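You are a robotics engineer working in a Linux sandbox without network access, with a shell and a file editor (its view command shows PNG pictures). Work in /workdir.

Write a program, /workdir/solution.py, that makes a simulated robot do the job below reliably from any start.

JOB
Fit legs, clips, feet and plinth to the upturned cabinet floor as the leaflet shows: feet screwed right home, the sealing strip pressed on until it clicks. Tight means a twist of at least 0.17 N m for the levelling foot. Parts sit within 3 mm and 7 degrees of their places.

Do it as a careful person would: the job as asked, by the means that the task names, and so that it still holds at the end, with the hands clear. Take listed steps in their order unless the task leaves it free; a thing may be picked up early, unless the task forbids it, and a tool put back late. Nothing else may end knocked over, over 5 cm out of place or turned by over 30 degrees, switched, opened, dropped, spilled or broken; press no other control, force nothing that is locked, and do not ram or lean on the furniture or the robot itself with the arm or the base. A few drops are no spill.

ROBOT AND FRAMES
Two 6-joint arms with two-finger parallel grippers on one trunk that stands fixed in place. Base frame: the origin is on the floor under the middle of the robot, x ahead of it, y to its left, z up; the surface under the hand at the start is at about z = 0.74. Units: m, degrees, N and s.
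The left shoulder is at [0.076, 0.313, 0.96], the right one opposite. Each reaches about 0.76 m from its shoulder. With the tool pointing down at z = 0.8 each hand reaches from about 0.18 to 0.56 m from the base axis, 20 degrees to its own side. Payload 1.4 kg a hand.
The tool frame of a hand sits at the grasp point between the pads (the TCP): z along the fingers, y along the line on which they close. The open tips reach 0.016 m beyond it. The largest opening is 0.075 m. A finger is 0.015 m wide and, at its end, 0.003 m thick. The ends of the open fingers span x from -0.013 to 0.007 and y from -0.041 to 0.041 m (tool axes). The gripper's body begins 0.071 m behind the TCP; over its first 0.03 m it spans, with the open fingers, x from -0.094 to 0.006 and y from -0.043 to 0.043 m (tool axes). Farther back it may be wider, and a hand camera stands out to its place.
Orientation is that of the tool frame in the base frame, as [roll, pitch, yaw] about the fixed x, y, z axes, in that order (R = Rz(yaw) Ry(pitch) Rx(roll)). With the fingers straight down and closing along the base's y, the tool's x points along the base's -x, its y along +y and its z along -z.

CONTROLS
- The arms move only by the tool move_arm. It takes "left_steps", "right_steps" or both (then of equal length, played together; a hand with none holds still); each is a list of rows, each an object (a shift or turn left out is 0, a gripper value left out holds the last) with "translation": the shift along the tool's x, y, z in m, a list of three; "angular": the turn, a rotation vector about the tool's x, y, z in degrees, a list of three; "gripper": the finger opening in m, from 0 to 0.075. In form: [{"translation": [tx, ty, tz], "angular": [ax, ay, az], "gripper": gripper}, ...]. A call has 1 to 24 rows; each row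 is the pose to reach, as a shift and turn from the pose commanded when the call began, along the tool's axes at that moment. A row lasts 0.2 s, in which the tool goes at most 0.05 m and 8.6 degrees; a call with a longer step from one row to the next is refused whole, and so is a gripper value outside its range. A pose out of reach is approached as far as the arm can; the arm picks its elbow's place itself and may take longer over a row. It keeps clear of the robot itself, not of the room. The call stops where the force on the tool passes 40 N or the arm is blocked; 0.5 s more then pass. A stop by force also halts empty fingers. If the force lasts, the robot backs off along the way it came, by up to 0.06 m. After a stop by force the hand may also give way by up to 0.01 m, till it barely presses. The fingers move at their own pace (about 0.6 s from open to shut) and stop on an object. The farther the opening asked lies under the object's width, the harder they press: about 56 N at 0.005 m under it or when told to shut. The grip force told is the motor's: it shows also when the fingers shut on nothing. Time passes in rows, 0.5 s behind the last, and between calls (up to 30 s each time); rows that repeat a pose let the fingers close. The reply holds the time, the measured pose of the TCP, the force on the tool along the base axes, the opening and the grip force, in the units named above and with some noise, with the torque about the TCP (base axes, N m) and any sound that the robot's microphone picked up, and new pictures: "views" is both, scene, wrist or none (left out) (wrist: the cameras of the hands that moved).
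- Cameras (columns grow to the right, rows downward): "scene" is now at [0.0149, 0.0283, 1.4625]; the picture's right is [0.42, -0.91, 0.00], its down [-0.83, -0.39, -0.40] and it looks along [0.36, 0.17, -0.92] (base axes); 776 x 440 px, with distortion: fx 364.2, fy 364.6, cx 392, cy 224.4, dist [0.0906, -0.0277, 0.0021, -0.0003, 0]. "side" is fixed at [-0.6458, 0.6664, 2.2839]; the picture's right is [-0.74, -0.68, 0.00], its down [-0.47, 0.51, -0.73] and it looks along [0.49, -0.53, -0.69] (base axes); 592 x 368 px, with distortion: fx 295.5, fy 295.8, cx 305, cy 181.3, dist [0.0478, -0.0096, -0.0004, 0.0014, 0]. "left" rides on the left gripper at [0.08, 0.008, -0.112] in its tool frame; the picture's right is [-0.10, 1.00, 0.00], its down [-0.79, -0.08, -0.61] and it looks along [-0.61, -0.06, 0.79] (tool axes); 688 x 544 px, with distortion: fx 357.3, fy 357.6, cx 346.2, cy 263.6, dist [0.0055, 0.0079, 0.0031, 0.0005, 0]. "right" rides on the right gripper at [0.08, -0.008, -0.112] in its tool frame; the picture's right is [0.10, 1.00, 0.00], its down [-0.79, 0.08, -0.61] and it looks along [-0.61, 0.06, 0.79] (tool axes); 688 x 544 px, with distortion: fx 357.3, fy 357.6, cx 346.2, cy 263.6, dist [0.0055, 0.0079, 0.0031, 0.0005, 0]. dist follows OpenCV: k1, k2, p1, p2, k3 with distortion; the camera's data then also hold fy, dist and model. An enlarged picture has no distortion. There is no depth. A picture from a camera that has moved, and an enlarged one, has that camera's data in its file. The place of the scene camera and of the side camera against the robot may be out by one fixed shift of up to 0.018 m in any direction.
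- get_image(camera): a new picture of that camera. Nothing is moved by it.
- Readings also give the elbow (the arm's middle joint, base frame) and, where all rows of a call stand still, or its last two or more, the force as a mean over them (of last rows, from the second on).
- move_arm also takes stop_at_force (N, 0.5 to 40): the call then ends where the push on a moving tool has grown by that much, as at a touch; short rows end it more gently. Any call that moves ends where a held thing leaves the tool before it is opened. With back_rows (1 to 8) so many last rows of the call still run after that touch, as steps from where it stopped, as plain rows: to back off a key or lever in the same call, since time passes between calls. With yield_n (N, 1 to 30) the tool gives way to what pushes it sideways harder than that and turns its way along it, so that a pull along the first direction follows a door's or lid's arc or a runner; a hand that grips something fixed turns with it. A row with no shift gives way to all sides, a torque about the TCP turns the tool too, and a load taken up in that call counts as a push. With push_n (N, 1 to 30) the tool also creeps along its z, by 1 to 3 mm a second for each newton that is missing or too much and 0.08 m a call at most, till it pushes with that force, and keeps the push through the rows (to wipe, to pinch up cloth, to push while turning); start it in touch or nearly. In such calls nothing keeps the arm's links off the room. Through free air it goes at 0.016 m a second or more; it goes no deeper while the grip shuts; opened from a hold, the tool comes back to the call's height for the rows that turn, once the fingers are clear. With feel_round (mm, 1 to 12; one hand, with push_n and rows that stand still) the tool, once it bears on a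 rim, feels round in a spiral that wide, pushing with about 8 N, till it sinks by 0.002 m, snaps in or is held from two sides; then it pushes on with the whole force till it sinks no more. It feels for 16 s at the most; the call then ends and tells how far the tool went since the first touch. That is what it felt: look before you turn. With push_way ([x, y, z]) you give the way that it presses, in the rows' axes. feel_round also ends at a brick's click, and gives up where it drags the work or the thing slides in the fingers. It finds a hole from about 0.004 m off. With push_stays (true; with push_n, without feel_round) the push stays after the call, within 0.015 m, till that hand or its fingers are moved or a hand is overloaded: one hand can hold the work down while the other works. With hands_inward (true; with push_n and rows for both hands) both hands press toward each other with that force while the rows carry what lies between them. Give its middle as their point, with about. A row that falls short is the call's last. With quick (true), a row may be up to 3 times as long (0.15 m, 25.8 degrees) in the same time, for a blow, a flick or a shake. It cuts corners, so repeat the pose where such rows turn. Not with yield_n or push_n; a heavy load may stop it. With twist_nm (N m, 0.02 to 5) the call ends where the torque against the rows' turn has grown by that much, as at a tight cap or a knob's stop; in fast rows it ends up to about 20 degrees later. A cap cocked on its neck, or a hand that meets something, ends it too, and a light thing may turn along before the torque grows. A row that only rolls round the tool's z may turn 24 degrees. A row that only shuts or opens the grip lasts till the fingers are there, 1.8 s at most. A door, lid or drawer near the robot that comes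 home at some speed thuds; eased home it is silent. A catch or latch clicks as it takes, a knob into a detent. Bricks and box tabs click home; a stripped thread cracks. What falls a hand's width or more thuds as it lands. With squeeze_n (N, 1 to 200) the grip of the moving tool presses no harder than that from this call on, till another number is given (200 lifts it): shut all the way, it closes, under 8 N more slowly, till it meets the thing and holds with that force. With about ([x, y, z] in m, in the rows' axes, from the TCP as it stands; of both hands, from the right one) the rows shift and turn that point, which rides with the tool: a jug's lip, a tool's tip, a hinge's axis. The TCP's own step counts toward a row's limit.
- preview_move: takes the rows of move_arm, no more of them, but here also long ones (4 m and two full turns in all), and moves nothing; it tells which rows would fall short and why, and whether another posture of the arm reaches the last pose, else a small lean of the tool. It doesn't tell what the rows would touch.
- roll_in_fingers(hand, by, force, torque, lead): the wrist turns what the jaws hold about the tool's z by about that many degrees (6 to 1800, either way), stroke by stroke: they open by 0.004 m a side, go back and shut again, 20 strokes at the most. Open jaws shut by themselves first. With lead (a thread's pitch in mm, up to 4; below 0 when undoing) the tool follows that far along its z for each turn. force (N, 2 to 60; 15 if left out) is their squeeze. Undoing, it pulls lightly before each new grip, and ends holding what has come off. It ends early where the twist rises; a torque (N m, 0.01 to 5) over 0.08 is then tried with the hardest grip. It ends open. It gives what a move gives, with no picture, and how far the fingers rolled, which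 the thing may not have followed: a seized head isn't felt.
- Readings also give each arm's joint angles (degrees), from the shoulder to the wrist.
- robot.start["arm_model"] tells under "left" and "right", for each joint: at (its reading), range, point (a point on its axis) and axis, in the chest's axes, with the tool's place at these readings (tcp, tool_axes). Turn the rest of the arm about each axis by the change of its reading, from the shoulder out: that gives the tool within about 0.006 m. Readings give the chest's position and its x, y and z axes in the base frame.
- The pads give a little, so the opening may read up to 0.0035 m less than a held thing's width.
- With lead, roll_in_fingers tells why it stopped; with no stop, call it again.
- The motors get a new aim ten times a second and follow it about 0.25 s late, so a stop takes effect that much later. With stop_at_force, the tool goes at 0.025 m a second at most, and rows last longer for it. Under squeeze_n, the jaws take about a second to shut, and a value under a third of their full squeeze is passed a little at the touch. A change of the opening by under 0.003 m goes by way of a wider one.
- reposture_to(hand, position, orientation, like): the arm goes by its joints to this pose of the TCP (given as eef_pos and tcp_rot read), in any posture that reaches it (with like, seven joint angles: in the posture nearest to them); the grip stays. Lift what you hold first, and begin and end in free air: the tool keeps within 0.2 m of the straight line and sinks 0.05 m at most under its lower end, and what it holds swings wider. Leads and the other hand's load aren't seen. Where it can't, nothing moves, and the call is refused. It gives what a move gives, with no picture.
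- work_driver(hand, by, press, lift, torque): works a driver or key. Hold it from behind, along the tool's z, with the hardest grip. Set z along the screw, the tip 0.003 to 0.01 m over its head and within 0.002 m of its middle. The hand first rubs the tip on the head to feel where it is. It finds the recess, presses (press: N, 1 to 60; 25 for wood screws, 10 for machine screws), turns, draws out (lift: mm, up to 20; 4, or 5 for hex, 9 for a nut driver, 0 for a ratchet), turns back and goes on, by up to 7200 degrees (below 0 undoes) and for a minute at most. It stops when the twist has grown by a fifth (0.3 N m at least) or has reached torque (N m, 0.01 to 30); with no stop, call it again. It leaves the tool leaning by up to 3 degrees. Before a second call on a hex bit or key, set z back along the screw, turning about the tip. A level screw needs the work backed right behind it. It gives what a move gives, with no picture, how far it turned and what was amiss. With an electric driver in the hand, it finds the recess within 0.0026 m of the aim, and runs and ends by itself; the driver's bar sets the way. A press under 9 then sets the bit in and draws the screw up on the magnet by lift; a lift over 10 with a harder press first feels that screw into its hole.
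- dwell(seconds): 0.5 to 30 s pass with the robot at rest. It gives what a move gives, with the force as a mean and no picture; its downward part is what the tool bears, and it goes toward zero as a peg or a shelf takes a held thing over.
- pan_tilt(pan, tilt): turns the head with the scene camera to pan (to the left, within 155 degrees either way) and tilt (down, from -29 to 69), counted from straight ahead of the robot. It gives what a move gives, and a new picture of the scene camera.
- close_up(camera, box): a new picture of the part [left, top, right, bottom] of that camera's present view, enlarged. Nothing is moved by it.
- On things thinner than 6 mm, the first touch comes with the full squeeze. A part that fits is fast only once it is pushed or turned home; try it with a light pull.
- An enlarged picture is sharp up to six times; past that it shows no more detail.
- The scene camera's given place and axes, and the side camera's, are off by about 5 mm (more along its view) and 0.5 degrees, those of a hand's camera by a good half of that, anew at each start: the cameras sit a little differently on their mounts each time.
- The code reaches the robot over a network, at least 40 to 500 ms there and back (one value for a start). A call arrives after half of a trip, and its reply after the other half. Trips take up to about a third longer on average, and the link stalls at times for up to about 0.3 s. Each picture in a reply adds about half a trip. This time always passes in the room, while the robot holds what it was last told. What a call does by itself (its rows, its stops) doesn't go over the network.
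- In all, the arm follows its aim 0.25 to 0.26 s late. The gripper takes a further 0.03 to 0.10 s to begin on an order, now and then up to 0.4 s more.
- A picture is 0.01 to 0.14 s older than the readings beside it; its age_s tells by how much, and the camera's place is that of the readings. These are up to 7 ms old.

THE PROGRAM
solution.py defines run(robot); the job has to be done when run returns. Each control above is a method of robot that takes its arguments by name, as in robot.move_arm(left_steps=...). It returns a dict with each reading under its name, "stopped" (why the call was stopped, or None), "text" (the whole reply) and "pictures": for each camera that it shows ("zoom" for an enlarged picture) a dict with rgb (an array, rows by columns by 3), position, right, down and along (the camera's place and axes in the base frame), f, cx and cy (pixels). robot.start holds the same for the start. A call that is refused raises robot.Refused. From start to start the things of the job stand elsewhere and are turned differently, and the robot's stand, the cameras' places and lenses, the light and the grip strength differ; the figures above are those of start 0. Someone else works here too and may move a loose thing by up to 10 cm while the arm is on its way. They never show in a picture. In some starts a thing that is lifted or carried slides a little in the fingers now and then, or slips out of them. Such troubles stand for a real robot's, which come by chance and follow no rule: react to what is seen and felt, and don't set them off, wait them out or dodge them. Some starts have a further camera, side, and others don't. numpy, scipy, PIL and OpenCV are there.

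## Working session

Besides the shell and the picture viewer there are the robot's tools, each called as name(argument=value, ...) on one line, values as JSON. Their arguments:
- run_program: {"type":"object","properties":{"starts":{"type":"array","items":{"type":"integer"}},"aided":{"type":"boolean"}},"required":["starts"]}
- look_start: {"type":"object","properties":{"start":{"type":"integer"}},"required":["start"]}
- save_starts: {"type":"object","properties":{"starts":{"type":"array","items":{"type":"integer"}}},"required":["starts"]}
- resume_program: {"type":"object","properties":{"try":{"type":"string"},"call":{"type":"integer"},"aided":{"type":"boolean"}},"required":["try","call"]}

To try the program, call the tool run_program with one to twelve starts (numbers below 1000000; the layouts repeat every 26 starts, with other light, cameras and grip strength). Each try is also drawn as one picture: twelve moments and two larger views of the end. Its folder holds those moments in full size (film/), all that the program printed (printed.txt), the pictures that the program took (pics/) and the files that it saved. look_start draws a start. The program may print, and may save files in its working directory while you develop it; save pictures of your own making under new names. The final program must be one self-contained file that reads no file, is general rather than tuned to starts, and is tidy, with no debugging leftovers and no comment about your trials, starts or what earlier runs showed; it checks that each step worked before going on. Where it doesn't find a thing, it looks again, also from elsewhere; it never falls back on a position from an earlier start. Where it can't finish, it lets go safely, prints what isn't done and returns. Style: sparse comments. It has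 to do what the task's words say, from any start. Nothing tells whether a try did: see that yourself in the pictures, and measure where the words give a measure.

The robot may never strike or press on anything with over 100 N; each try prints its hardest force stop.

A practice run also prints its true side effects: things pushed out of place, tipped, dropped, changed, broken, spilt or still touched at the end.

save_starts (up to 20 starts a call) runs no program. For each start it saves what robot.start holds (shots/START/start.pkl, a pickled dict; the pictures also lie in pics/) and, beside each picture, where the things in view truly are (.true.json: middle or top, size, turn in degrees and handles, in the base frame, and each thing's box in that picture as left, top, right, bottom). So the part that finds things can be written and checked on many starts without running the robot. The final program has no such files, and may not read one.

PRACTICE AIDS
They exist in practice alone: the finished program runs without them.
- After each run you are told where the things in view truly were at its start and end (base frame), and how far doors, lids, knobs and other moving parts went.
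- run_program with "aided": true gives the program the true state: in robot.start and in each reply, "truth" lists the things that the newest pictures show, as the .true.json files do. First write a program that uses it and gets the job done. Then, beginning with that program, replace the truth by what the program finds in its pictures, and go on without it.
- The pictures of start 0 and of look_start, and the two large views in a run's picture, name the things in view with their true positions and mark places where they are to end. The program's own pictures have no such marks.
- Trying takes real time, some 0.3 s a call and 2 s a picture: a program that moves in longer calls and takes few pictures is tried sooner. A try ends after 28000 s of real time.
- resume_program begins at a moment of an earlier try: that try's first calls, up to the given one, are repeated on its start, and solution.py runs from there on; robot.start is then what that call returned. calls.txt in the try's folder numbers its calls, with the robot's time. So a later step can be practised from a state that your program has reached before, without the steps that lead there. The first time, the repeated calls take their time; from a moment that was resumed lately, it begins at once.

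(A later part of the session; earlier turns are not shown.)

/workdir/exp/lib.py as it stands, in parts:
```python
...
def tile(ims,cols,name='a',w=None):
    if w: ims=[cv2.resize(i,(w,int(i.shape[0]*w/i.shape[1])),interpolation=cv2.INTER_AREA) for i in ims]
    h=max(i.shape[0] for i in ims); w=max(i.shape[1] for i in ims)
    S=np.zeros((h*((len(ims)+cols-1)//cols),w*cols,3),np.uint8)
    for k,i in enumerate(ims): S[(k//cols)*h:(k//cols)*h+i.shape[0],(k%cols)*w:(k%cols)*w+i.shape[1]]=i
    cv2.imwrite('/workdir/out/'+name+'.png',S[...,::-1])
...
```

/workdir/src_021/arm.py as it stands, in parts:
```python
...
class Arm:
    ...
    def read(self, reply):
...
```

run_program(starts=[0,1,2,5,6,7,11,14,15,18,22,25], aided=true)

```text
start 0: the program ran to its end; ended at 81 s after 26 calls; force stops 0; side effects: pl leg4 is still touched; picture: runs/021_start0/film.png
truly, at the start (base frame, m): cabinet floor middle [0.352, 0.265, 0.759], turned -88.0 degrees; cabinet leg middle [0.529, 0.561, 0.787], turned 120.0 degrees; plinth clip middle [0.212, 0.585, 0.762], turned -68.0 degrees; cabinet leg middle [0.469, 0.013, 0.799], turned -153.0 degrees; plinth clip middle [0.197, 0.08, 0.758], turned 91.0 degrees; cabinet leg middle [0.407, 0.442, 0.76], turned 108.0 degrees; cabinet leg middle [0.285, 0.043, 0.8], turned 146.0 degrees; plinth middle [0.32, 0.663, 0.802], turned -179.0 degrees; levelling foot middle [0.324, 0.725, 0.755], turned 2.0 degrees; levelling foot middle [0.355, -0.203, 0.755], turned 159.0 degrees; levelling foot middle [0.361, 0.6, 0.767], turned -4.0 degrees; levelling foot middle [0.203, 0.0, 0.767], turned 112.0 degrees; sealing strip middle [0.308, -0.14, 0.759], turned 1.0 degrees; parts board middle [0.307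, -0.055, 0.755], turned -89.0 degrees; parts board middle [0.321, 0.581, 0.756], turned -89.0 degrees
truly, at the end (base frame, m): cabinet floor middle [0.352, 0.265, 0.759], turned -88.0 degrees; cabinet leg middle [0.529, 0.561, 0.787], turned 120.0 degrees; plinth clip middle [0.212, 0.585, 0.762], turned -68.0 degrees; cabinet leg middle [0.469, 0.013, 0.799], turned -153.0 degrees; plinth clip middle [0.197, 0.08, 0.758], turned 91.0 degrees; cabinet leg middle [0.407, 0.442, 0.76], turned 108.0 degrees; cabinet leg middle [0.285, 0.044, 0.844], turned 146.0 degrees; plinth middle [0.32, 0.663, 0.802], turned -179.0 degrees; levelling foot middle [0.324, 0.725, 0.755], turned 2.0 degrees; levelling foot middle [0.355, -0.203, 0.755], turned 159.0 degrees; levelling foot middle [0.361, 0.6, 0.767], turned -4.0 degrees; levelling foot middle [0.203, 0.0, 0.767], turned 112.0 degrees; sealing strip middle [0.308, -0.14, 0.759], turned 1.0 degrees; parts board middle [0.307, -0.055, 0.755], turned -89.0 degrees; leaflet middle [0.619, 0.274, 0.873], turned -88.0 degrees
TypeError: can't multiply sequence by non-int of type 'numpy.bool'
[26 81] END cpu 27 mem 256

start 1: the program ran to its end; ended at 88 s after 26 calls; force stops 0; side effects: pl leg2 is still touched; picture: runs/021_start1/film.png
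truly, at the start (base frame, m): cabinet floor middle [0.495, 0.16, 0.759], turned -90.0 degrees; cabinet leg middle [0.727, 0.413, 0.756], turned -7.0 degrees; plinth clip middle [0.386, 0.353, 0.762], turned 90.0 degrees; cabinet leg middle [0.59, -0.065, 0.801], turned -90.0 degrees; plinth clip middle [0.406, -0.14, 0.762], turned 6.0 degrees; cabinet leg middle [0.571, 0.461, 0.768], turned -47.0 degrees; cabinet leg middle [0.409, -0.008, 0.759], turned 110.0 degrees; plinth middle [0.457, 0.628, 0.8], turned 75.0 degrees; levelling foot middle [0.295, 0.466, 0.762], turned 68.0 degrees; levelling foot middle [0.294, -0.101, 0.762], turned -94.0 degrees; levelling foot middle [0.292, 0.232, 0.755], turned -86.0 degrees; levelling foot middle [0.5, -0.33, 0.755], turned -19.0 degrees; sealing strip middle [0.501, -0.262, 0.759], turned 0.0 degrees; parts board middle [0.475, -0.15, 0.755], turned -90.0 degrees; parts board middle [0.475, 0.47, 0.756], turned -90.0 degrees
truly, at the end (base frame, m): cabinet floor middle [0.495, 0.16, 0.759], turned -90.0 degrees; cabinet leg middle [0.727, 0.413, 0.756], turned -7.0 degrees; plinth clip middle [0.386, 0.353, 0.762], turned 90.0 degrees; cabinet leg middle [0.588, -0.063, 0.842], turned -90.0 degrees; plinth clip middle [0.406, -0.14, 0.762], turned 6.0 degrees; cabinet leg middle [0.571, 0.461, 0.768], turned -47.0 degrees; cabinet leg middle [0.409, -0.008, 0.759], turned 110.0 degrees; plinth middle [0.457, 0.628, 0.8], turned 75.0 degrees; levelling foot middle [0.295, 0.466, 0.762], turned 68.0 degrees; levelling foot middle [0.294, -0.101, 0.762], turned -94.0 degrees; levelling foot middle [0.292, 0.232, 0.755], turned -86.0 degrees; levelling foot middle [0.5, -0.33, 0.755], turned -19.0 degrees; sealing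 strip middle [0.501, -0.262, 0.759], turned 0.0 degrees; parts board middle [0.475, -0.15, 0.755], turned -90.0 degrees; leaflet middle [0.773, 0.168, 0.873], turned -88.0 degrees
TypeError: can't multiply sequence by non-int of type 'numpy.bool'
[26 88] END cpu 34 mem 256

start 2: the program ran to its end; ended at 107 s after 39 calls; force stops 0; side effects: pl leg3 is still touched; picture: runs/021_start2/film.png
truly, at the start (base frame, m): cabinet floor middle [0.395, 0.26, 0.759], turned -90.0 degrees; cabinet leg middle [0.431, 0.436, 0.76], turned -89.0 degrees; plinth clip middle [0.223, 0.555, 0.762], turned -100.0 degrees; cabinet leg middle [0.442, -0.023, 0.768], turned -95.0 degrees; plinth clip middle [0.211, 0.084, 0.759], turned -26.0 degrees; cabinet leg middle [0.334, 0.608, 0.799], turned -151.0 degrees; cabinet leg middle [0.332, 0.068, 0.799], turned -153.0 degrees; plinth middle [0.415, 0.786, 0.754], turned 163.0 degrees; levelling foot middle [0.456, 0.596, 0.767], turned 142.0 degrees; levelling foot middle [0.284, -0.078, 0.767], turned 103.0 degrees; levelling foot middle [0.262, 0.621, 0.767], turned 85.0 degrees; levelling foot middle [0.461, -0.194, 0.761], turned -81.0 degrees; sealing strip middle [0.375, -0.135, 0.759], turned 0.0 degrees; parts board middle [0.375, -0.05, 0.755], turned -90.0 degrees; parts board middle [0.377, 0.583, 0.756], turned -96.0 degrees
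truly, at the end (base frame, m): cabinet floor middle [0.395, 0.26, 0.759], turned -90.0 degrees; cabinet leg middle [0.431, 0.436, 0.76], turned -89.0 degrees; plinth clip middle [0.223, 0.555, 0.762], turned -100.0 degrees; cabinet leg middle [0.442, -0.023, 0.768], turned -95.0 degrees; plinth clip middle [0.211, 0.084, 0.759], turned -26.0 degrees; cabinet leg middle [0.333, 0.611, 0.841], turned -140.0 degrees; cabinet leg middle [0.332, 0.068, 0.799], turned -153.0 degrees; plinth middle [0.415, 0.786, 0.754], turned 163.0 degrees; levelling foot middle [0.456, 0.596, 0.767], turned 142.0 degrees; levelling foot middle [0.284, -0.078, 0.767], turned 103.0 degrees; levelling foot middle [0.262, 0.621, 0.767], turned 85.0 degrees; levelling foot middle [0.461, -0.194, 0.761], turned -81.0 degrees; sealing strip middle [0.375, -0.135, 0.759], turned 0.0 degrees; parts board middle [0.377, 0.583, 0.756], turned -96.0 degrees; parts board middle [0.375, -0.05, 0.755], turned -90.0 degrees
[21 78] TROUBLE the leg is not where it was 
TypeError: can't multiply sequence by non-int of type 'numpy.bool'
[39 107] END cpu 35 mem 257

start 5: the program ran to its end; ended at 113 s after 32 calls; force stops 0; side effects: pl leg4 is still touched; picture: runs/021_start5/film.png
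truly, at the start (base frame, m): cabinet floor middle [0.444, 0.198, 0.759], turned -91.0 degrees; cabinet leg middle [0.622, 0.498, 0.787], turned -55.0 degrees; plinth clip middle [0.357, 0.481, 0.762], turned -65.0 degrees; cabinet leg middle [0.54, -0.015, 0.801], turned -90.0 degrees; plinth clip middle [0.354, -0.033, 0.762], turned -34.0 degrees; cabinet leg middle [0.465, 0.371, 0.756], turned -84.0 degrees; cabinet leg middle [0.445, -0.015, 0.801], turned -90.0 degrees; plinth middle [0.405, 0.744, 0.754], turned -10.0 degrees; levelling foot middle [0.54, 0.476, 0.767], turned 68.0 degrees; levelling foot middle [0.577, -0.113, 0.767], turned 115.0 degrees; levelling foot middle [0.238, 0.526, 0.762], turned -137.0 degrees; levelling foot middle [0.477, -0.111, 0.767], turned 103.0 degrees; sealing strip middle [0.432, -0.222, 0.759], turned 174.0 degrees; parts board middle [0.425, 0.52, 0.756], turned -90.0 degrees; parts board middle [0.425, -0.1, 0.755], turned -90.0 degrees
truly, at the end (base frame, m): cabinet floor middle [0.444, 0.198, 0.759], turned -91.0 degrees; cabinet leg middle [0.622, 0.498, 0.787], turned -55.0 degrees; plinth clip middle [0.357, 0.481, 0.762], turned -65.0 degrees; cabinet leg middle [0.54, -0.015, 0.801], turned -90.0 degrees; plinth clip middle [0.354, -0.033, 0.762], turned -34.0 degrees; cabinet leg middle [0.465, 0.371, 0.756], turned -84.0 degrees; cabinet leg middle [0.444, -0.014, 0.843], turned -90.0 degrees; plinth middle [0.405, 0.744, 0.754], turned -10.0 degrees; levelling foot middle [0.54, 0.476, 0.767], turned 68.0 degrees; levelling foot middle [0.577, -0.113, 0.767], turned 115.0 degrees; levelling foot middle [0.238, 0.526, 0.762], turned -137.0 degrees; levelling foot middle [0.477, -0.111, 0.767],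 turned 103.0 degrees; sealing strip middle [0.432, -0.222, 0.759], turned 174.0 degrees; parts board middle [0.425, -0.1, 0.755], turned -90.0 degrees; leaflet middle [0.708, 0.207, 0.873], turned -91.0 degrees
TypeError: can't multiply sequence by non-int of type 'numpy.bool'
[32 113] END cpu 38 mem 257

start 6: the program ran to its end; ended at 92 s after 28 calls; force stops 0; side effects: pl leg3 is still touched; picture: runs/021_start6/film.png
truly, at the start (base frame, m): cabinet floor middle [0.446, 0.241, 0.759], turned -89.0 degrees; cabinet leg middle [0.602, 0.477, 0.787], turned 179.0 degrees; plinth clip middle [0.304, 0.522, 0.762], turned -48.0 degrees; cabinet leg middle [0.503, -0.033, 0.8], turned -107.0 degrees; plinth clip middle [0.289, -0.085, 0.762], turned -174.0 degrees; cabinet leg middle [0.396, 0.447, 0.799], turned 44.0 degrees; cabinet leg middle [0.442, -0.005, 0.801], turned -87.0 degrees; plinth middle [0.47, 0.746, 0.754], turned 173.0 degrees; levelling foot middle [0.518, 0.582, 0.767], turned 120.0 degrees; levelling foot middle [0.405, -0.071, 0.767], turned -2.0 degrees; levelling foot middle [0.398, 0.536, 0.767], turned -128.0 degrees; levelling foot middle [0.377, 0.021, 0.767], turned 21.0 degrees; sealing strip middle [0.413, -0.209, 0.759], turned -175.0 degrees; parts board middle [0.427, -0.091, 0.755], turned -87.0 degrees; parts board middle [0.426, 0.542, 0.756], turned -91.0 degrees
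truly, at the end (base frame, m): cabinet floor middle [0.446, 0.241, 0.759], turned -89.0 degrees; cabinet leg middle [0.602, 0.477, 0.787], turned 179.0 degrees; plinth clip middle [0.304, 0.522, 0.762], turned -48.0 degrees; cabinet leg middle [0.503, -0.033, 0.8], turned -107.0 degrees; plinth clip middle [0.289, -0.085, 0.762], turned -174.0 degrees; cabinet leg middle [0.393, 0.451, 0.844], turned 45.0 degrees; cabinet leg middle [0.442, -0.005, 0.801], turned -87.0 degrees; plinth middle [0.47, 0.746, 0.754], turned 173.0 degrees; levelling foot middle [0.518, 0.582, 0.767], turned 120.0 degrees; levelling foot middle [0.405, -0.071, 0.767], turned -2.0 degrees; levelling foot middle [0.398, 0.536, 0.767], turned -128.0 degrees; levelling foot middle [0.377, 0.021, 0.767], turned 21.0 degrees; sealing strip middle [0.413, -0.209, 0.759], turned -175.0 degrees; parts board middle [0.426, 0.542, 0.756], turned -91.0 degrees; parts board middle [0.427, -0.091, 0.755], turned -87.0 degrees; carrier arm middle [0.476, 0.45, 0.436], turned -180.0 degrees
TypeError: can't multiply sequence by non-int of type 'numpy.bool'
[28 92] END cpu 32 mem 255

start 7: the program ran to its end; ended at 109 s after 29 calls; force stops 0; side effects: pl leg3 is still touched; picture: runs/021_start7/film.png
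truly, at the start (base frame, m): cabinet floor middle [0.346, 0.151, 0.759], turned -88.0 degrees; cabinet leg middle [0.433, 0.431, 0.768], turned 12.0 degrees; plinth clip middle [0.211, 0.364, 0.762], turned 131.0 degrees; cabinet leg middle [0.447, -0.127, 0.799], turned 162.0 degrees; plinth clip middle [0.28, -0.195, 0.762], turned -40.0 degrees; cabinet leg middle [0.283, 0.347, 0.799], turned 97.0 degrees; cabinet leg middle [0.308, -0.064, 0.799], turned 1.0 degrees; plinth middle [0.325, 0.552, 0.802], turned 180.0 degrees; levelling foot middle [0.563, 0.422, 0.755], turned 133.0 degrees; levelling foot middle [0.521, -0.121, 0.755], turned -76.0 degrees; levelling foot middle [0.316, 0.457, 0.767], turned -94.0 degrees; levelling foot middle [0.389, -0.311, 0.761], turned 75.0 degrees; sealing strip middle [0.343, -0.255, 0.759], turned 2.0 degrees; parts board middle [0.325, 0.47, 0.756], turned -90.0 degrees; parts board middle [0.34, -0.17, 0.755], turned -88.0 degrees
truly, at the end (base frame, m): cabinet floor middle [0.346, 0.151, 0.759], turned -88.0 degrees; cabinet leg middle [0.433, 0.431, 0.768], turned 12.0 degrees; plinth clip middle [0.211, 0.364, 0.762], turned 131.0 degrees; cabinet leg middle [0.447, -0.127, 0.799], turned 162.0 degrees; plinth clip middle [0.28, -0.195, 0.762], turned -40.0 degrees; cabinet leg middle [0.282, 0.346, 0.844], turned 97.0 degrees; cabinet leg middle [0.308, -0.064, 0.799], turned 1.0 degrees; plinth middle [0.325, 0.552, 0.802], turned 180.0 degrees; levelling foot middle [0.563, 0.422, 0.755], turned 133.0 degrees; levelling foot middle [0.521, -0.121, 0.755], turned -76.0 degrees; levelling foot middle [0.316, 0.457, 0.767], turned -94.0 degrees; levelling foot middle [0.389, -0.311, 0.761], turned 75.0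 degrees; sealing strip middle [0.343, -0.255, 0.759], turned 2.0 degrees; parts board middle [0.325, 0.47, 0.756], turned -90.0 degrees; parts board middle [0.34, -0.17, 0.755], turned -88.0 degrees; leaflet middle [0.629, 0.16, 0.873], turned -90.0 degrees
TypeError: can't multiply sequence by non-int of type 'numpy.bool'
[29 109] END cpu 35 mem 254

start 11: the program ran to its end; ended at 81 s after 26 calls; force stops 0; side effects: pl leg3 is still touched; picture: runs/021_start11/film.png
truly, at the start (base frame, m): cabinet floor middle [0.545, 0.21, 0.759], turned -90.0 degrees; cabinet leg middle [0.636, 0.447, 0.801], turned -87.0 degrees; plinth clip middle [0.341, 0.436, 0.757], turned -2.0 degrees; cabinet leg middle [0.579, -0.074, 0.799], turned -100.0 degrees; plinth clip middle [0.388, -0.119, 0.762], turned 55.0 degrees; cabinet leg middle [0.457, 0.399, 0.799], turned 108.0 degrees; cabinet leg middle [0.457, -0.043, 0.799], turned -87.0 degrees; plinth middle [0.512, 0.608, 0.802], turned -177.0 degrees; levelling foot middle [0.321, 0.018, 0.761], turned -41.0 degrees; levelling foot middle [0.403, 0.533, 0.767], turned -160.0 degrees; levelling foot middle [0.584, -0.245, 0.755], turned -167.0 degrees; sealing strip middle [0.52, -0.186, 0.759], turned 7.0 degrees; parts board middle [0.51, -0.102, 0.755], turned -83.0 degrees; parts board middle [0.517, 0.526, 0.756], turned -87.0 degrees
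truly, at the end (base frame, m): cabinet floor middle [0.545, 0.21, 0.759], turned -90.0 degrees; cabinet leg middle [0.636, 0.447, 0.801], turned -87.0 degrees; plinth clip middle [0.341, 0.436, 0.757], turned -2.0 degrees; cabinet leg middle [0.579, -0.074, 0.799], turned -100.0 degrees; plinth clip middle [0.388, -0.119, 0.762], turned 55.0 degrees; cabinet leg middle [0.458, 0.4, 0.843], turned 108.0 degrees; cabinet leg middle [0.457, -0.043, 0.799], turned -87.0 degrees; plinth middle [0.512, 0.608, 0.802], turned -177.0 degrees; levelling foot middle [0.321, 0.018, 0.761], turned -41.0 degrees; levelling foot middle [0.403, 0.533, 0.767], turned -160.0 degrees; levelling foot middle [0.584, -0.245, 0.755], turned -167.0 degrees; sealing strip middle [0.52, -0.186, 0.759], turned 7.0 degrees; parts board middle [0.517, 0.526, 0.756], turned -87.0 degrees; leaflet middle [0.819, 0.17, 0.873], turned -93.0 degrees; parts board middle [0.51, -0.102, 0.755], turned -83.0 degrees
TypeError: can't multiply sequence by non-int of type 'numpy.bool'
[26 81] END cpu 27 mem 253

start 14: the program ran to its end; ended at 107 s after 29 calls; force stops 0; side effects: pl leg3 is still touched; picture: runs/021_start14/film.png
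truly, at the start (base frame, m): cabinet floor middle [0.501, 0.117, 0.759], turned -92.0 degrees; cabinet leg middle [0.579, 0.406, 0.799], turned 62.0 degrees; plinth clip middle [0.313, 0.292, 0.76], turned -156.0 degrees; cabinet leg middle [0.635, -0.079, 0.799], turned 59.0 degrees; plinth clip middle [0.326, -0.201, 0.762], turned -25.0 degrees; cabinet leg middle [0.411, 0.39, 0.799], turned -160.0 degrees; cabinet leg middle [0.454, -0.155, 0.799], turned -40.0 degrees; plinth middle [0.467, 0.508, 0.802], turned -179.0 degrees; levelling foot middle [0.683, -0.155, 0.755], turned 159.0 degrees; levelling foot middle [0.489, 0.423, 0.767], turned -89.0 degrees; levelling foot middle [0.482, -0.365, 0.755], turned 39.0 degrees; sealing strip middle [0.475, -0.285, 0.759], turned 0.0 degrees; parts board middle [0.468, 0.426, 0.756], turned -89.0 degrees; parts board middle [0.475, -0.2, 0.755], turned -90.0 degrees
truly, at the end (base frame, m): cabinet floor middle [0.501, 0.117, 0.759], turned -92.0 degrees; cabinet leg middle [0.579, 0.406, 0.799], turned 62.0 degrees; plinth clip middle [0.313, 0.292, 0.76], turned -156.0 degrees; cabinet leg middle [0.635, -0.079, 0.799], turned 59.0 degrees; plinth clip middle [0.326, -0.201, 0.762], turned -25.0 degrees; cabinet leg middle [0.41, 0.39, 0.843], turned -160.0 degrees; cabinet leg middle [0.454, -0.155, 0.799], turned -40.0 degrees; plinth middle [0.467, 0.508, 0.802], turned -179.0 degrees; levelling foot middle [0.683, -0.155, 0.755], turned 159.0 degrees; levelling foot middle [0.489, 0.423, 0.767], turned -89.0 degrees; levelling foot middle [0.482, -0.365, 0.755], turned 39.0 degrees; sealing strip middle [0.475, -0.285, 0.759], turned 0.0 degrees; parts board middle [0.468, 0.426, 0.756], turned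 -89.0 degrees; parts board middle [0.475, -0.2, 0.755], turned -90.0 degrees
TypeError: can't multiply sequence by non-int of type 'numpy.bool'
[29 107] END cpu 37 mem 253

start 15: the program ran to its end; ended at 80 s after 27 calls; force stops 0; side effects: pl leg1 is still touched; picture: runs/021_start15/film.png
truly, at the start (base frame, m): cabinet floor middle [0.439, 0.095, 0.759], turned -174.0 degrees; cabinet leg middle [0.585, 0.31, 0.799], turned -136.0 degrees; plinth clip middle [0.313, 0.388, 0.762], turned -46.0 degrees; cabinet leg middle [0.668, -0.128, 0.756], turned 89.0 degrees; plinth clip middle [0.369, -0.205, 0.762], turned -87.0 degrees; cabinet leg middle [0.461, 0.249, 0.767], turned 76.0 degrees; cabinet leg middle [0.395, -0.14, 0.799], turned -108.0 degrees; plinth middle [0.412, 0.615, 0.754], turned 5.0 degrees; levelling foot middle [0.607, 0.47, 0.762], turned 100.0 degrees; levelling foot middle [0.619, -0.192, 0.762], turned 136.0 degrees; levelling foot middle [0.485, 0.316, 0.767], turned 0.0 degrees; levelling foot middle [0.509, -0.202, 0.767], turned -35.0 degrees; sealing strip middle [0.414, -0.389, 0.747], turned -5.0 degrees; parts board middle [0.422, -0.211, 0.755], turned -91.0 degrees; parts board middle [0.425, 0.42, 0.756], turned -90.0 degrees
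truly, at the end (base frame, m): cabinet floor middle [0.439, 0.095, 0.759], turned -174.0 degrees; cabinet leg middle [0.583, 0.31, 0.843], turned -136.0 degrees; plinth clip middle [0.313, 0.388, 0.762], turned -46.0 degrees; cabinet leg middle [0.668, -0.128, 0.756], turned 89.0 degrees; plinth clip middle [0.369, -0.205, 0.762], turned -87.0 degrees; cabinet leg middle [0.461, 0.249, 0.767], turned 76.0 degrees; cabinet leg middle [0.395, -0.14, 0.799], turned -108.0 degrees; plinth middle [0.412, 0.615, 0.754], turned 5.0 degrees; levelling foot middle [0.607, 0.47, 0.762], turned 100.0 degrees; levelling foot middle [0.619, -0.192, 0.762], turned 136.0 degrees; levelling foot middle [0.485, 0.316, 0.767], turned 0.0 degrees; levelling foot middle [0.509, -0.202, 0.767], turned -35.0 degrees; sealing strip middle [0.414, -0.389, 0.747], turned -5.0 degrees; parts board middle [0.425, 0.42, 0.756], turned -90.0 degrees; leaflet middle [0.729, 0.11, 0.873], turned -90.0 degrees; parts board middle [0.422, -0.211, 0.755], turned -91.0 degrees
TypeError: can't multiply sequence by non-int of type 'numpy.bool'
[27 80] END cpu 30 mem 255

start 18: the program ran to its end; ended at 94 s after 27 calls; force stops 0; side effects: pl leg3 is still touched; picture: runs/021_start18/film.png
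truly, at the start (base frame, m): cabinet floor middle [0.502, 0.232, 0.759], turned -92.0 degrees; cabinet leg middle [0.595, 0.49, 0.801], turned -84.0 degrees; plinth clip middle [0.307, 0.436, 0.758], turned 102.0 degrees; cabinet leg middle [0.517, -0.06, 0.768], turned -96.0 degrees; plinth clip middle [0.395, -0.035, 0.762], turned -58.0 degrees; cabinet leg middle [0.439, 0.469, 0.799], turned -100.0 degrees; cabinet leg middle [0.458, -0.126, 0.768], turned 62.0 degrees; plinth middle [0.383, 0.697, 0.801], turned -85.0 degrees; levelling foot middle [0.619, 0.564, 0.767], turned 145.0 degrees; levelling foot middle [0.498, -0.163, 0.767], turned -120.0 degrees; levelling foot middle [0.493, 0.563, 0.767], turned -84.0 degrees; levelling foot middle [0.667, -0.058, 0.755], turned 76.0 degrees; sealing strip middle [0.532, -0.272, 0.747], turned -172.0 degrees; parts board middle [0.473, 0.564, 0.756], turned -84.0 degrees; parts board middle [0.472, -0.107, 0.755], turned -87.0 degrees
truly, at the end (base frame, m): cabinet floor middle [0.502, 0.232, 0.759], turned -92.0 degrees; cabinet leg middle [0.595, 0.49, 0.801], turned -84.0 degrees; plinth clip middle [0.307, 0.436, 0.758], turned 102.0 degrees; cabinet leg middle [0.517, -0.06, 0.768], turned -96.0 degrees; plinth clip middle [0.395, -0.035, 0.762], turned -58.0 degrees; cabinet leg middle [0.44, 0.466, 0.842], turned -100.0 degrees; cabinet leg middle [0.458, -0.126, 0.768], turned 62.0 degrees; plinth middle [0.383, 0.697, 0.801], turned -85.0 degrees; levelling foot middle [0.619, 0.564, 0.767], turned 145.0 degrees; levelling foot middle [0.498, -0.163, 0.767], turned -120.0 degrees; levelling foot middle [0.493, 0.563, 0.767], turned -84.0 degrees; levelling foot middle [0.667, -0.058, 0.755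], turned 76.0 degrees; sealing strip middle [0.532, -0.272, 0.747], turned -172.0 degrees; parts board middle [0.473, 0.564, 0.756], turned -84.0 degrees; parts board middle [0.472, -0.107, 0.755], turned -87.0 degrees; leaflet middle [0.775, 0.203, 0.873], turned -87.0 degrees
TypeError: can't multiply sequence by non-int of type 'numpy.bool'
[27 94] END cpu 41 mem 252

start 22: the program ran to its end; ended at 106 s after 40 calls; force stops 0; side effects: pl leg3 is still touched; picture: runs/021_start22/film.png
truly, at the start (base frame, m): cabinet floor middle [0.475, 0.194, 0.759], turned 171.0 degrees; cabinet leg middle [0.617, 0.43, 0.799], turned 142.0 degrees; plinth clip middle [0.314, 0.403, 0.762], turned -1.0 degrees; cabinet leg middle [0.59, -0.065, 0.801], turned -90.0 degrees; plinth clip middle [0.38, -0.106, 0.762], turned 0.0 degrees; cabinet leg middle [0.455, 0.533, 0.799], turned -127.0 degrees; cabinet leg middle [0.495, -0.065, 0.801], turned -90.0 degrees; plinth middle [0.455, 0.588, 0.802], turned 179.0 degrees; levelling foot middle [0.522, 0.423, 0.767], turned 143.0 degrees; levelling foot middle [0.294, -0.015, 0.761], turned 49.0 degrees; levelling foot middle [0.495, 0.655, 0.755], turned -134.0 degrees; levelling foot middle [0.676, -0.104, 0.755], turned 119.0 degrees; sealing strip middle [0.4, -0.25, 0.759], turned -149.0 degrees; parts board middle [0.475, -0.15, 0.755], turned -90.0 degrees; parts board middle [0.454, 0.506, 0.756], turned -91.0 degrees
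truly, at the end (base frame, m): cabinet floor middle [0.475, 0.194, 0.759], turned 171.0 degrees; cabinet leg middle [0.617, 0.43, 0.799], turned 142.0 degrees; plinth clip middle [0.314, 0.403, 0.762], turned -1.0 degrees; cabinet leg middle [0.59, -0.065, 0.801], turned -90.0 degrees; plinth clip middle [0.38, -0.106, 0.762], turned 0.0 degrees; cabinet leg middle [0.453, 0.531, 0.84], turned -127.0 degrees; cabinet leg middle [0.495, -0.065, 0.801], turned -90.0 degrees; plinth middle [0.455, 0.588, 0.802], turned 179.0 degrees; levelling foot middle [0.522, 0.423, 0.767], turned 143.0 degrees; levelling foot middle [0.294, -0.015, 0.761], turned 49.0 degrees; levelling foot middle [0.676, -0.104, 0.755], turned 119.0 degrees; sealing strip middle [0.4, -0.25, 0.759], turned -149.0 degrees; parts board middle [0.454, 0.506, 0.756], turned -91.0 degrees; parts board middle [0.475, -0.15, 0.755], turned -90.0 degrees
[20 69] TROUBLE the leg is not where it was 
TypeError: can't multiply sequence by non-int of type 'numpy.bool'
[40 106] END cpu 33 mem 254

start 25: the program ran to its end; ended at 88 s after 28 calls; force stops 0; side effects: pl leg4 is still touched; picture: runs/021_start25/film.png
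truly, at the start (base frame, m): cabinet floor middle [0.509, 0.255, 0.759], turned -92.0 degrees; cabinet leg middle [0.66, 0.41, 0.765], turned -163.0 degrees; plinth clip middle [0.337, 0.495, 0.762], turned 16.0 degrees; cabinet leg middle [0.578, 0.038, 0.801], turned -91.0 degrees; plinth clip middle [0.267, 0.044, 0.75], turned 90.0 degrees; cabinet leg middle [0.4, 0.426, 0.759], turned -77.0 degrees; cabinet leg middle [0.391, 0.013, 0.799], turned -104.0 degrees; plinth middle [0.492, 0.774, 0.754], turned 1.0 degrees; levelling foot middle [0.626, 0.546, 0.767], turned -85.0 degrees; levelling foot middle [0.625, -0.097, 0.767], turned -42.0 degrees; levelling foot middle [0.362, 0.608, 0.767], turned -3.0 degrees; levelling foot middle [0.523, -0.207, 0.755], turned -32.0 degrees; sealing strip middle [0.415, -0.112, 0.759], turned 176.0 degrees; parts board middle [0.462, -0.046, 0.755], turned -91.0 degrees; parts board middle [0.485, 0.574, 0.756], turned -89.0 degrees
truly, at the end (base frame, m): cabinet floor middle [0.509, 0.255, 0.759], turned -92.0 degrees; cabinet leg middle [0.66, 0.41, 0.765], turned -163.0 degrees; plinth clip middle [0.337, 0.495, 0.762], turned 16.0 degrees; cabinet leg middle [0.578, 0.038, 0.801], turned -91.0 degrees; plinth clip middle [0.267, 0.044, 0.75], turned 90.0 degrees; cabinet leg middle [0.391, 0.015, 0.843], turned -104.0 degrees; plinth middle [0.492, 0.774, 0.754], turned 1.0 degrees; levelling foot middle [0.626, 0.546, 0.767], turned -85.0 degrees; levelling foot middle [0.625, -0.097, 0.767], turned -42.0 degrees; levelling foot middle [0.362, 0.608, 0.767], turned -3.0 degrees; levelling foot middle [0.523, -0.207, 0.755], turned -32.0 degrees; sealing strip middle [0.415, -0.112, 0.759], turned 176.0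 degrees; parts board middle [0.462, -0.046, 0.755], turned -91.0 degrees; leaflet middle [0.772, 0.221, 0.873], turned -88.0 degrees
TypeError: can't multiply sequence by non-int of type 'numpy.bool'
[28 87] END cpu 30 mem 253
```

```bash
cd /workdir; grep -n "\] \* (\|[a-z] \* (.*[<>]" src/*.py | cut -c1-170; cat tools/lg.sh; W=170 tools/lg.sh 021_start2 0 30 "look" | cut -c1-170; W=170 tools/lg.sh 021_start22 15 30 "look"; ls runs/021_start2/*.jpg runs/021_start22/*.jpg
```

```text
src/arm.py:76:    return sum(-9.8 * mass * jacobian(axes, points, p)[5] * (np.arange(6) <= i + 1 + (i == 3))
src/arm.py:256:            turned = np.where(moving | (self.lead * (g - turned) > 0), g, turned)
src/find.py:118:        return self.view.inside(pixels, 15) & (self.near[row, column] * (depth - 0.015) < 1) & (depth > 0)
src/find.py:141:        areas = stats[1:, 4] * (2 * depths / self.view.f[0]) ** 2
src/find.py:163:        evidence, pad = self.evidence(shape.materials[0]) * (self.near * (depth - shape.radius) < 1), 400
src/job.py:353:        for slot in slots * (arm.mishaps < 2):
src/job.py:570:        self.planner.shunned += [self.attempt] * (self.attempt is not None)
src/plan.py:300:        options.append((scores[i] * (open_view @ worth) / (seen[i] @ worth + 1e-9), cameras[good[i]] @ arm.tool.local))
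src/vision.py:180:        score = score * ((slope >= before) & (slope > after) & (slope > 4)) * self.view.inside(track[:, 3:-3], 2)
src/vision.py:242:    hits = [(edges.trust * (abs(edges.misses()) < within))[edges.strong] > 0.3
src/vision.py:262:    beside = points + view.project(points)[1][:, None] / view.f[0] * (normal @ view.frame.pose[:3, :2].T)
src/world.py:45:            overhead += other.bodies + [other.load] * (other.load is not None)
src/world.py:134:            shape, half = board_shape(side), wood * ((np.arange(PLAN_SIZE[1]) - y) * side > 0)
src/world.py:193:            self.travel(arm, T, OPEN, cover * (min(arm.pose[2, 3], 0.89) > 0.88), views='wrist')
src/world.py:224:                        self.scan(arm, points, worth * in_front * (offsets[:, 1] * SIDE[arm.hand] < 0.05))
#!/bin/bash
# lg.sh RUN from to [exclude-regex]
grep -v "${4:-travel\|look \|^\[[0-9 ]*\]     \|^Trouble}" /workdir/runs/$1/out.txt | awk -F'[][ ]' -v a=$2 -v b=$3 '$2>=a && $2<=b' | sed 's/ sd \[.*//; s/  */ /g; s/\[ /[/g' | cut -c1-${W:-170}
[1 1] travel left [0.12 0.58 1. ] 1 cut 0.0
[3 5] travel right [0.27 -0.34 1. ] 1 cut 0.0
[9 9] overview ['0.87 199', '0.71 114', '0.71 124'] [0.41 0.27 0.74] -90.1721363160758
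[9 9] travel right [0.34 0.1 0.92] 1 cut 0.0
[10 18] travel right [0.49 -0.14 0.96] 2 cut 0.0
[12 25] travel right [0.3 -0.28 0.94] 1 cut 0.0
[14 32] travel right [0.27 -0.34 1. ] 1 cut 0.0
[15 36] travel left [0.33 0.31 1. ] 1 cut 0.0
[16 39] travel left [0.19 0.48 0.95] 2 cut 0.0
[17 42] travel left [0.3 0.56 0.95] 1 cut 0.0
[18 45] travel left [0.12 0.58 1. ] 1 cut 0.0
[19 50] REPORT cpu 29 extent [0.17 -0.35 0.99 0.89] missing {}
[19 50] plinth [0.43 0.8 0.75] truth: d [-2. -1. 1.] tilt 90/90
[19 50] sealing strip [0.39 -0.13 0.76] truth: d [1. 0. -1.] tilt 0/0
[19 50] leg [0.35 0.62 0.8 ] truth: d [-0. -0. 1.] tilt 0/1
[19 50] leg [0.45 0.45 0.76] truth: d [-2. 0. 5.] tilt 100/105
[19 50] leg [0.34 0.08 0.79] truth: d [-0. 0. 5.] tilt 0/1
[19 50] leg [0.45 -0.01 0.77] truth: d [0. 0. -0.] tilt 94/96
[19 50] foot [0.28 0.63 0.77] truth: d [0. -0. -1.] tilt 0/2
[19 50] foot [0.3 -0.07 0.77] truth: d [-0. -1. -2.] tilt 0/3
[19 50] foot [0.47 -0.18 0.76] truth: d [0. 0. -2.] tilt 24/21
[19 50] foot [0.47 0.61 0.77] truth: d [-0. -0. -1.] tilt 0/1
[19 50] clip [0.22 0.09 0.76] truth: d [0. 1. -1.] tilt 17/17
[19 50] clip [0.24 0.57 0.76] truth: d [0. -0. -1.] tilt 0/0
[19 50] FETCH leg [0.35 0.62 0.8 ] left cost 1.7 truth: d [-0. -0. 1.] tilt 0/1
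[19 50] travel left [0.37 0.57 0.83] 2 cut 0.0
[21 78] examine leg q 0.00 ev -0.10 moved [-0.67 -0.42 -0.21] 1 deg truth: d [1. -0. 1.] tilt 0/1
[21 78] TROUBLE the leg is not where it was <- advance:2162 fetch:2177 visit:1908 examine:1894
[23 81] travel left [0.12 0.58 1. ] 1 cut 0.0
[30 87] overview ['0.87 199', '0.91 88', '0.80 109'] [0.41 0.27 0.74] -90.17967112497668
[30 87] REPORT cpu 32 extent [0.17 -0.35 0.99 0.89] missing {}
[30 87] plinth [0.43 0.8 0.75] truth: d [-1. -1. 1.] tilt 90/90
[30 87] sealing strip [0.39 -0.13 0.76] truth: d [1. 0. -1.] tilt 0/0
[30 87] leg [0.45 0.45 0.76] truth: d [-2. 0. 5.] tilt 100/105
[30 87] leg [0.34 0.08 0.79] truth: d [0. 0. 5.] tilt 0/1
[30 87] leg [0.45 -0.01 0.77] truth: d [1. 0. -0.] tilt 94/96
[30 87] foot [0.28 0.63 0.77] truth: d [1. 0. -1.] tilt 0/2
[30 87] foot [0.3 -0.07 0.77] truth: d [0. -0. -2.] tilt 0/3
[30 87] foot [0.47 -0.18 0.76] truth: d [1. 0. -2.] tilt 24/21
[30 87] foot [0.47 0.61 0.77] truth: d [1. -0. -1.] tilt 0/1
[30 87] clip [0.22 0.09 0.76] truth: d [1. 1. -1.] tilt 17/17
[30 87] clip [0.24 0.57 0.76] truth: d [1. 0. -1.] tilt 0/0
[30 87] leg [0.35 0.62 0.8 ] truth: d [-0. -0. 0.] tilt 0/1
[30 87] FETCH leg [0.35 0.62 0.8 ] left cost 1.7 truth: d [-0. -0. 0.] tilt 0/1
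[30 87] travel left [0.4 0.58 0.84] 2 cut 0.0
[15 35] travel left [0.54 0.52 0.93] 1 cut 0.0
[16 37] travel left [0.12 0.58 1. ] 1 cut 0.0
[18 44] REPORT cpu 26 extent [0.26 -0.46 1.08 0.78] missing {}
[18 44] plinth [0.46 0.59 0.8 ] truth: d [-3. -0. 0.] tilt 0/0
[18 44] sealing strip [0.4 -0.25 0.76] truth: d [4. 0. -1.] tilt 0/3
[18 44] leg [0.62 0.43 0.8 ] truth: d [-1. 2. -1.] tilt 0/2
[18 44] leg [0.59 -0.06 0.8 ] truth: d [4. 0. -3.] tilt 0/3
[18 44] leg [0.49 -0.06 0.8 ] truth: d [1. -0. 1.] tilt 0/1
[18 44] leg [0.46 0.54 0.8 ] truth: d [-3. -0. 1.] tilt 0/0
[18 44] foot [0.5 0.66 0.76] truth: d [-3. 0. -2.] tilt 0/6
[18 44] foot [0.29 -0.01 0.76] truth: d [1. -3. 1.] tilt 22/20
[18 44] foot [0.52 0.42 0.77] truth: d [-0. 2. -2.] tilt 0/5
[18 44] foot [0.67 -0.1 0.76] truth: d [3. 1. -2.] tilt 0/22
[18 44] clip [0.32 0.41 0.76] truth: d [-2. -1. 1.] tilt 0/0
[18 44] clip [0.38 -0.1 0.76] truth: d [2. -2. -1.] tilt 0/3
[18 44] FETCH leg [0.46 0.54 0.8 ] left cost 1.9 truth: d [-3. -0. 1.] tilt 0/0
[18 44] travel left [0.42 0.48 0.84] 2 cut 0.0
[20 69] examine leg q 0.00 ev 0.09 moved [0.06 -0.36 0.45] 1 deg truth: d [-3. 0. 1.] tilt 0/1
[20 69] TROUBLE the leg is not where it was <- advance:2162 fetch:2177 visit:1908 examine:1894
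[22 72] travel left [0.12 0.58 1. ] 2 cut 0.0
[29 78] overview ['0.86 183', '0.70 109', '0.87 110'] [0.48 0.2 0.74] 170.7870503815464
[29 78] REPORT cpu 30 extent [0.26 -0.46 1.08 0.78] missing {}
[29 78] plinth [0.46 0.59 0.8 ] truth: d [-2. -1. 0.] tilt 0/0
[29 78] sealing strip [0.4 -0.25 0.76] truth: d [3. -0. -1.] tilt 0/3
[29 78] leg [0.62 0.43 0.8 ] truth: d [0. 1. -1.] tilt 0/2
[29 78] leg [0.59 -0.06 0.8 ] truth: d [4. -0. -3.] tilt 0/3
[29 78] leg [0.49 -0.06 0.8 ] truth: d [1. -0. 1.] tilt 0/1
[29 78] foot [0.5 0.66 0.76] truth: d [-1. -0. -2.] tilt 0/6
[29 78] foot [0.29 -0.01 0.76] truth: d [1. -3. 1.] tilt 22/20
[29 78] foot [0.52 0.42 0.77] truth: d [1. 2. -2.] tilt 0/5
[29 78] foot [0.67 -0.1 0.76] truth: d [4. -0. -2.] tilt 0/22
[29 78] clip [0.32 0.41 0.76] truth: d [-1. -1. 1.] tilt 0/0
[29 78] clip [0.38 -0.1 0.76] truth: d [2. -2. -1.] tilt 0/3
[29 78] leg [0.46 0.53 0.8 ] truth: d [-0. 3. -3.] tilt 0/2
[29 78] FETCH leg [0.46 0.53 0.8 ] left cost 1.8 truth: d [-0. 3. -3.] tilt 0/2
[29 78] travel left [0.45 0.48 0.84] 2 cut 0.0
runs/021_start2/d001_c21_examine.jpg
runs/021_start2/d002_c31_examine.jpg
runs/021_start2/d003_c32_examine.jpg
runs/021_start2/d004_c39_refit.jpg
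runs/021_start22/d001_c20_examine.jpg
runs/021_start22/d002_c31_examine.jpg
runs/021_start22/d003_c33_examine.jpg
runs/021_start22/d004_c40_refit.jpg
```

```bash
cd /workdir; python3 - <<'E'
exec(open('/workdir/exp/lib.py').read())
tile([cv2.imread(f)[...,::-1] for f in ['runs/021_start2/d001_c21_examine.jpg','runs/021_start22/d001_c20_examine.jpg']],2)
E
cat src/find.py | sed -n 60,269p
```

```text
def families(step, span, *leans):
    return [[rz(turn) @ lean for turn in range(0, span, step)] for lean in leans]


I3 = np.eye(3)
COUNT = {PLINTH: 1, STRIP: 1, LEG: 4, FOOT: 4, CLIP: 2}
SAME = {LEG: [pose(rz(turn)) for turn in range(0, 360, 90)], FOOT: [pose(rz(turn)) for turn in range(0, 360, 15)],
        CLIP: [at(), at(z=20) @ pose(ry(180))], PLINTH: [at()], STRIP: [at(), pose(rz(180))], LEAFLET: [at()]}
RESTS = {
    LEG: families(18, 90, I3, rx(180)) + families(15, 360, ry(94), ry(76), ry(104)) + families(45, 360, ry(20)),
    FOOT: [[I3], [rx(180)]] + families(30, 360, ry(23), ry(70)),
    CLIP: families(15, 360, I3, rx(22), rx(-22), ry(22), ry(-22), ry(90)),
    PLINTH: families(6, 360, I3, rx(10), rx(-10), rx(90), rx(-90)),
    STRIP: families(4, 180, I3, rx(180)) + families(4, 360, rx(90)),
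    LEAFLET: [[rz(turn) for turn in range(-130, -49, 4)]]}
LOOKALIKES = {
    LEG: [rz(30), rz(60), rx(180), rx(180) @ rz(45)],
    FOOT: [rx(180)],
    CLIP: [rz(90), rz(180), rz(270)],
    PLINTH: [ry(180), rz(180), rx(180)],
    STRIP: [rx(180)],
    LEAFLET: []}


class Study:
    """A view at half size, with how well each material suits each pixel and what is known to be there."""

    def __init__(self, view, bodies):
        self.view = view
        tone = view.tones[2].copy()
        label = render(view, bodies + view.hiders, 2)[1]
        excess, known = tone - TONES[label], np.isin(label, (TABLE, WOOD))
        cast = np.median(excess[known if known.sum() > 1500 else label != ROBOT], 0)
        known = (known & (np.linalg.norm((excess - cast)[..., 1:], axis=-1) < 0.05)).astype(np.float32)
        light, weight = (cv2.GaussianBlur(image, (0, 0), 14) for image in (known * (excess - cast)[..., 0], known))
        tone[..., 0] -= light / (weight + 0.03)
        self.odds = likelihoods(tone - cast)
        self.anything = np.maximum(self.odds[[WOOD, BROWN, ORANGE, TABLE]].max(0) - 1.5, self.odds[[BLACK, GREY]].max(0) - 3)
        self.odds = self.odds.astype(np.float16)
        self.explain(bodies)

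    def explain(self, bodies):
        self.near, self.label = render(self.view, bodies + self.view.hiders, 2)
        blind = cv2.dilate(np.isin(self.label, (ROBOT, UNKNOWN)).astype(np.uint8), np.ones((7, 7)))
        self.open, self.plain = (blind == 0).astype(np.float32), self.anything.copy()
        for material in set(np.unique(self.label)) - {ROBOT, UNKNOWN}:
            there = cv2.dilate((self.label == material).astype(np.uint8), np.ones((3, 3))) > 0
            self.plain[there] = np.maximum(self.plain, self.odds[material])[there]

    def evidence(self, material):
        """From -1 to 1: whether this material suits each pixel better than what is known to be there."""
        return np.clip((self.odds[material] - self.plain) / 1.5, -1, 1) * self.open

    def shows(self, points):
        pixels, depth = self.view.project(points)
        column, row = np.clip(pixels // 2, 0, np.array(self.near.shape[::-1]) - 1).astype(int).T
        return self.view.inside(pixels, 15) & (self.near[row, column] * (depth - 0.015) < 1) & (depth > 0)

    def box(self, body, stride=2):
        spots = self.view.project(apply(body.pose, body.shape.corners))[0] / stride
        return np.clip([spots.min(0), spots.max(0) + 1], -200, 200 + self.view.size // stride).astype(int)

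    def judge(self, body):
        """The evidence for a body, and the area where it would stand out from what is behind it (square metres)."""
        (a, b), (c, d) = box = np.clip(self.box(body), 0, self.near.shape[::-1])
        near, label = render(self.view, [body], 2, box)
        row, column = np.nonzero((near > self.near[b:d, a:c] * 0.995) & (near > 0) & (self.open[b:d, a:c] > 0)
                                 & (label != self.label[b:d, a:c]))
        area = (2 / self.view.f[0] / near[row, column]) ** 2
        odds = self.odds[label[row, column], row + b, column + a] - self.plain[row + b, column + a]
        return float(np.clip(odds / 1.5, -1, 1) @ area), float(area.sum())

    def blobs(self, shape):
        """Unexplained patches of a shape's material: their area and their middle pixel."""
        mask = (cv2.blur(self.evidence(shape.materials[0]), (3, 3)) > 0.35).astype(np.uint8)
        if shape is not CLIP:
            mask = cv2.morphologyEx(mask, cv2.MORPH_OPEN, np.ones((3, 3)))
        _, _, stats, middles = cv2.connectedComponentsWithStats(cv2.morphologyEx(mask, cv2.MORPH_CLOSE, np.ones((5, 5))))
        depths = self.view.project(self.view.ground(2 * middles[1:], TABLE_Z + 0.03))[1]
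        areas = stats[1:, 4] * (2 * depths / self.view.f[0]) ** 2
        return [(area, 2 * middle) for area, middle, depth in zip(areas, middles[1:], depths)
                if area > 0.008 * shape.radius and 0.08 < depth < self.view.f[0] / 550]

    def landed(self, shape, turns, pixels, terrain):
        """Poses of a shape, so turned, that has come down along these pixels' rays onto the terrain."""
        points = (surface(shape) - shape.middle) @ np.swapaxes(turns, 1, 2)
        rises = np.arange(0, 0.12, 0.003)
        heights = TABLE_Z - points[..., 2].min(1)[:, None] + rises
        middles = np.stack([self.view.ground(pixels, z[:, None]) for z in heights.T], 1)
        poses = np.tile(np.eye(4), (len(turns), 1, 1))
        for T, R, spots, way in zip(poses, turns, points, middles):
            sunk = terrain.height(way[:, None] + spots) - way[:, None, 2] - spots[:, 2]
            cost = np.clip(sunk, 0, 0.015).mean(1) + 0.03 * rises - 0.5 * np.minimum(sunk.max(1), 0)
            T[:3, :3], T[:3, 3] = R, way[cost.argmin()] - R @ shape.middle
        return poses

    def guesses(self, shape, pixel, terrain):
        """For each way of resting, the bodies whose outlines best cover the evidence near a pixel."""
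        depth = self.view.project(self.view.ground(pixel, TABLE_Z + 0.03))[1]
        size = shape.radius * self.view.f[0] / depth
        k = int(np.clip(size / (100 if shape.radius > 0.1 else 50) + 0.5, 1, 4))
        evidence, pad = self.evidence(shape.materials[0]) * (self.near * (depth - shape.radius) < 1), 400
        evidence = np.pad(cv2.blur(evidence, (k | 1, k | 1))[::k, ::k], pad)
        ranked = []
        for turns in map(np.array, RESTS[shape]):
            pixels, reach = np.tile(pixel, (len(turns), 1)), min(int(0.4 * size / k) + 1, 150)
            for _ in range(2):
                scores = []
                for T, spot in zip(self.landed(shape, turns, pixels, terrain), pixels):
                    body = Frame(T, None, shape)
                    box = self.box(body, 2 * k)
                    outline = (render(self.view, [body], 2 * k, box)[1] == shape.materials[0]).astype(np.float32)
                    (a, b), (c, d) = box + pad + [[-reach], [reach]]
                    _, score, _, shift = cv2.minMaxLoc(cv2.matchTemplate(evidence[b:d, a:c], outline, cv2.TM_CCORR))
                    spot += 2 * k * (np.array(shift) - reach)
                    scores.append(score)
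                order = np.argsort(scores)[::-1][:len(turns) // 2 + 1]
                turns, pixels, reach = turns[order], pixels[order], reach // 3 + 1
            poses = self.landed(shape, turns, pixels, terrain)
            unlike = [i for i, T in enumerate(poses) if turn_between(shape, T, poses[0]) > 30][:1]
            ranked += [(scores[order[i]], Frame(poses[i], None, shape)) for i in [0] + unlike]
        top = max(score for score, _ in ranked)
        return [body for score, body in sorted(ranked, key=lambda entry: -entry[0]) if score >= top - 0.4 * abs(top)][:9]


def turn_between(shape, A, B):
    return min(gap(A, B @ same)[1] for same in SAME[shape])


def round_middle(body, turn, shift):
    """The spread of turns about a body's middle and of shifts, along the base's axes."""
    R = body.pose[:3, :3]
    return spreads(turn, shift, pose(R, -R @ body.shape.middle))


def unrest(body, terrain):
    """How far a body would still drop or topple; it may be a little beside where it is thought to be."""
    leans = np.array([I3] + [rz(turn) @ rx(10) @ rz(-turn) for turn in range(0, 360, 45)])
    points = (surface(body.shape, 0.005) - body.shape.middle) @ np.swapaxes(leans @ body.pose[:3, :3], 1, 2)
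    drops = []
    for shift in np.array([(0, 0, 0), (3, 0, 0), (-3, 0, 0), (0, 3, 0), (0, -3, 0)]) * MM:
        rest = (terrain.height(body.middle + shift + points) - points[..., 2]).max(1)
        drops.append(rest[0] - rest.min() + 0.3 * min(abs(body.middle[2] - rest[0]), 0.008))
    return min(drops)


def edge_score(traced):
    return sum(((e.trust > 0.15) & (abs(e.misses()) < 1.6)).sum() - 0.5 * len(e.trust) for e in traced)


def merit(body, studies, traced):
    """How much of the pictures a body explains (square metres), and how well, from 0 to 2."""
    evidence, area = np.sum([study.judge(body) for study in studies], 0)
    share, count = support(traced, within=1.8)
    plausible = count >= 25 and share > 0.45 and evidence > 0.1 * area
    return evidence + edge_score(traced) * body.shape.spacing * 6 * MM ** 2, evidence / area + share if plausible else 0


def lookalikes(body):
    centre = pose(None, body.shape.middle if body.shape is not CLIP else (0, 0, 0.01))
    return [Frame(body.pose @ centre @ pose(R) @ inv(centre), None, body.shape) for R in LOOKALIKES[body.shape]]


def best_guess(guesses, study, studies, bodies, terrain):
    """Fits guessed bodies to the pictures. Returns the best one, and how well they bear it out."""
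    shape, spot = guesses[0].shape, guesses[0].middle
    others = [other for other in studies if other is not study and other.judge(guesses[0])[1] > 0.008 * shape.radius]
    studies = [study] + sorted(others, key=lambda other: other.view.project(spot)[1] / other.view.f[0])[:2]
    views = [other.view for other in studies]

    def tried(body):
        scene, loose = bodies + [body], round_middle(body, 2 if shape.radius > 0.1 else 6, (4, 4, 2))
        loose += spreads((5 * (shape is PLINTH) + 0.01, 0.01, 0.01), 0.01)
        body.expect(loose)
        search(views[0], trace(views[:1], [body], scene), body, loose, 300)
        fit(views[:1], [body], scene, [body], (4, 2.5), 150)
        if len(views) > 1:
            ray = np.append(np.zeros(3), unit(apply(inv(body.pose), views[0].frame.pose[:3, 3]) - shape.middle))
            search(views[1], trace(views[1:2], [body], scene), body, body.spread * 4 + np.outer(ray, ray) * 0.006 ** 2, 200)
            body.expect(loose)
        traced = fit(views, [body], scene, [body], (5, 3.5, 2.5, 2), 150)
        score, quality = merit(body, studies, traced)
        score += 0.0004 * (shape is PLINTH) * body.pose[:3, 2] @ [0, 0.7, 1] - 0.15 * unrest(body, terrain)
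        DEBUG(shape, body, (score, quality), studies, traced, terrain)  #D
        return score, quality, body

    best = max(map(tried, guesses), key=lambda result: result[0])
    if best[1] > 0.8:
        best = max([best, *map(tried, lookalikes(best[2]))], key=lambda result: result[0])
    return best[2], best[1]


def detect(shape, count, studies, bodies, terrain):
    """Finds up to count more bodies of a shape."""
    found, tried = {}, []
    while sum(quality > 1.5 for quality in found.values()) < count and len(tried) < count + 6:
        blobs = [(area, pixel, study) for study in studies for area, pixel in study.blobs(shape)
                 if not any(study is other and np.linalg.norm(pixel - spot) < 12 for spot, other in tried)]
        if not blobs:
            break
        _, pixel, study = max(blobs, key=lambda blob: blob[0])
        tried.append((pixel, study))
        body, quality = best_guess(study.guesses(shape, pixel, terrain), study, studies, bodies + list(found), terrain)
        if quality > 1.1 and all(np.linalg.norm(body.middle - other.middle) > 0.028 for other in found):
            found[body] = quality
            for study in studies:
                study.explain(bodies + list(found))
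    return sorted(found, key=found.get, reverse=True)[:count]
```

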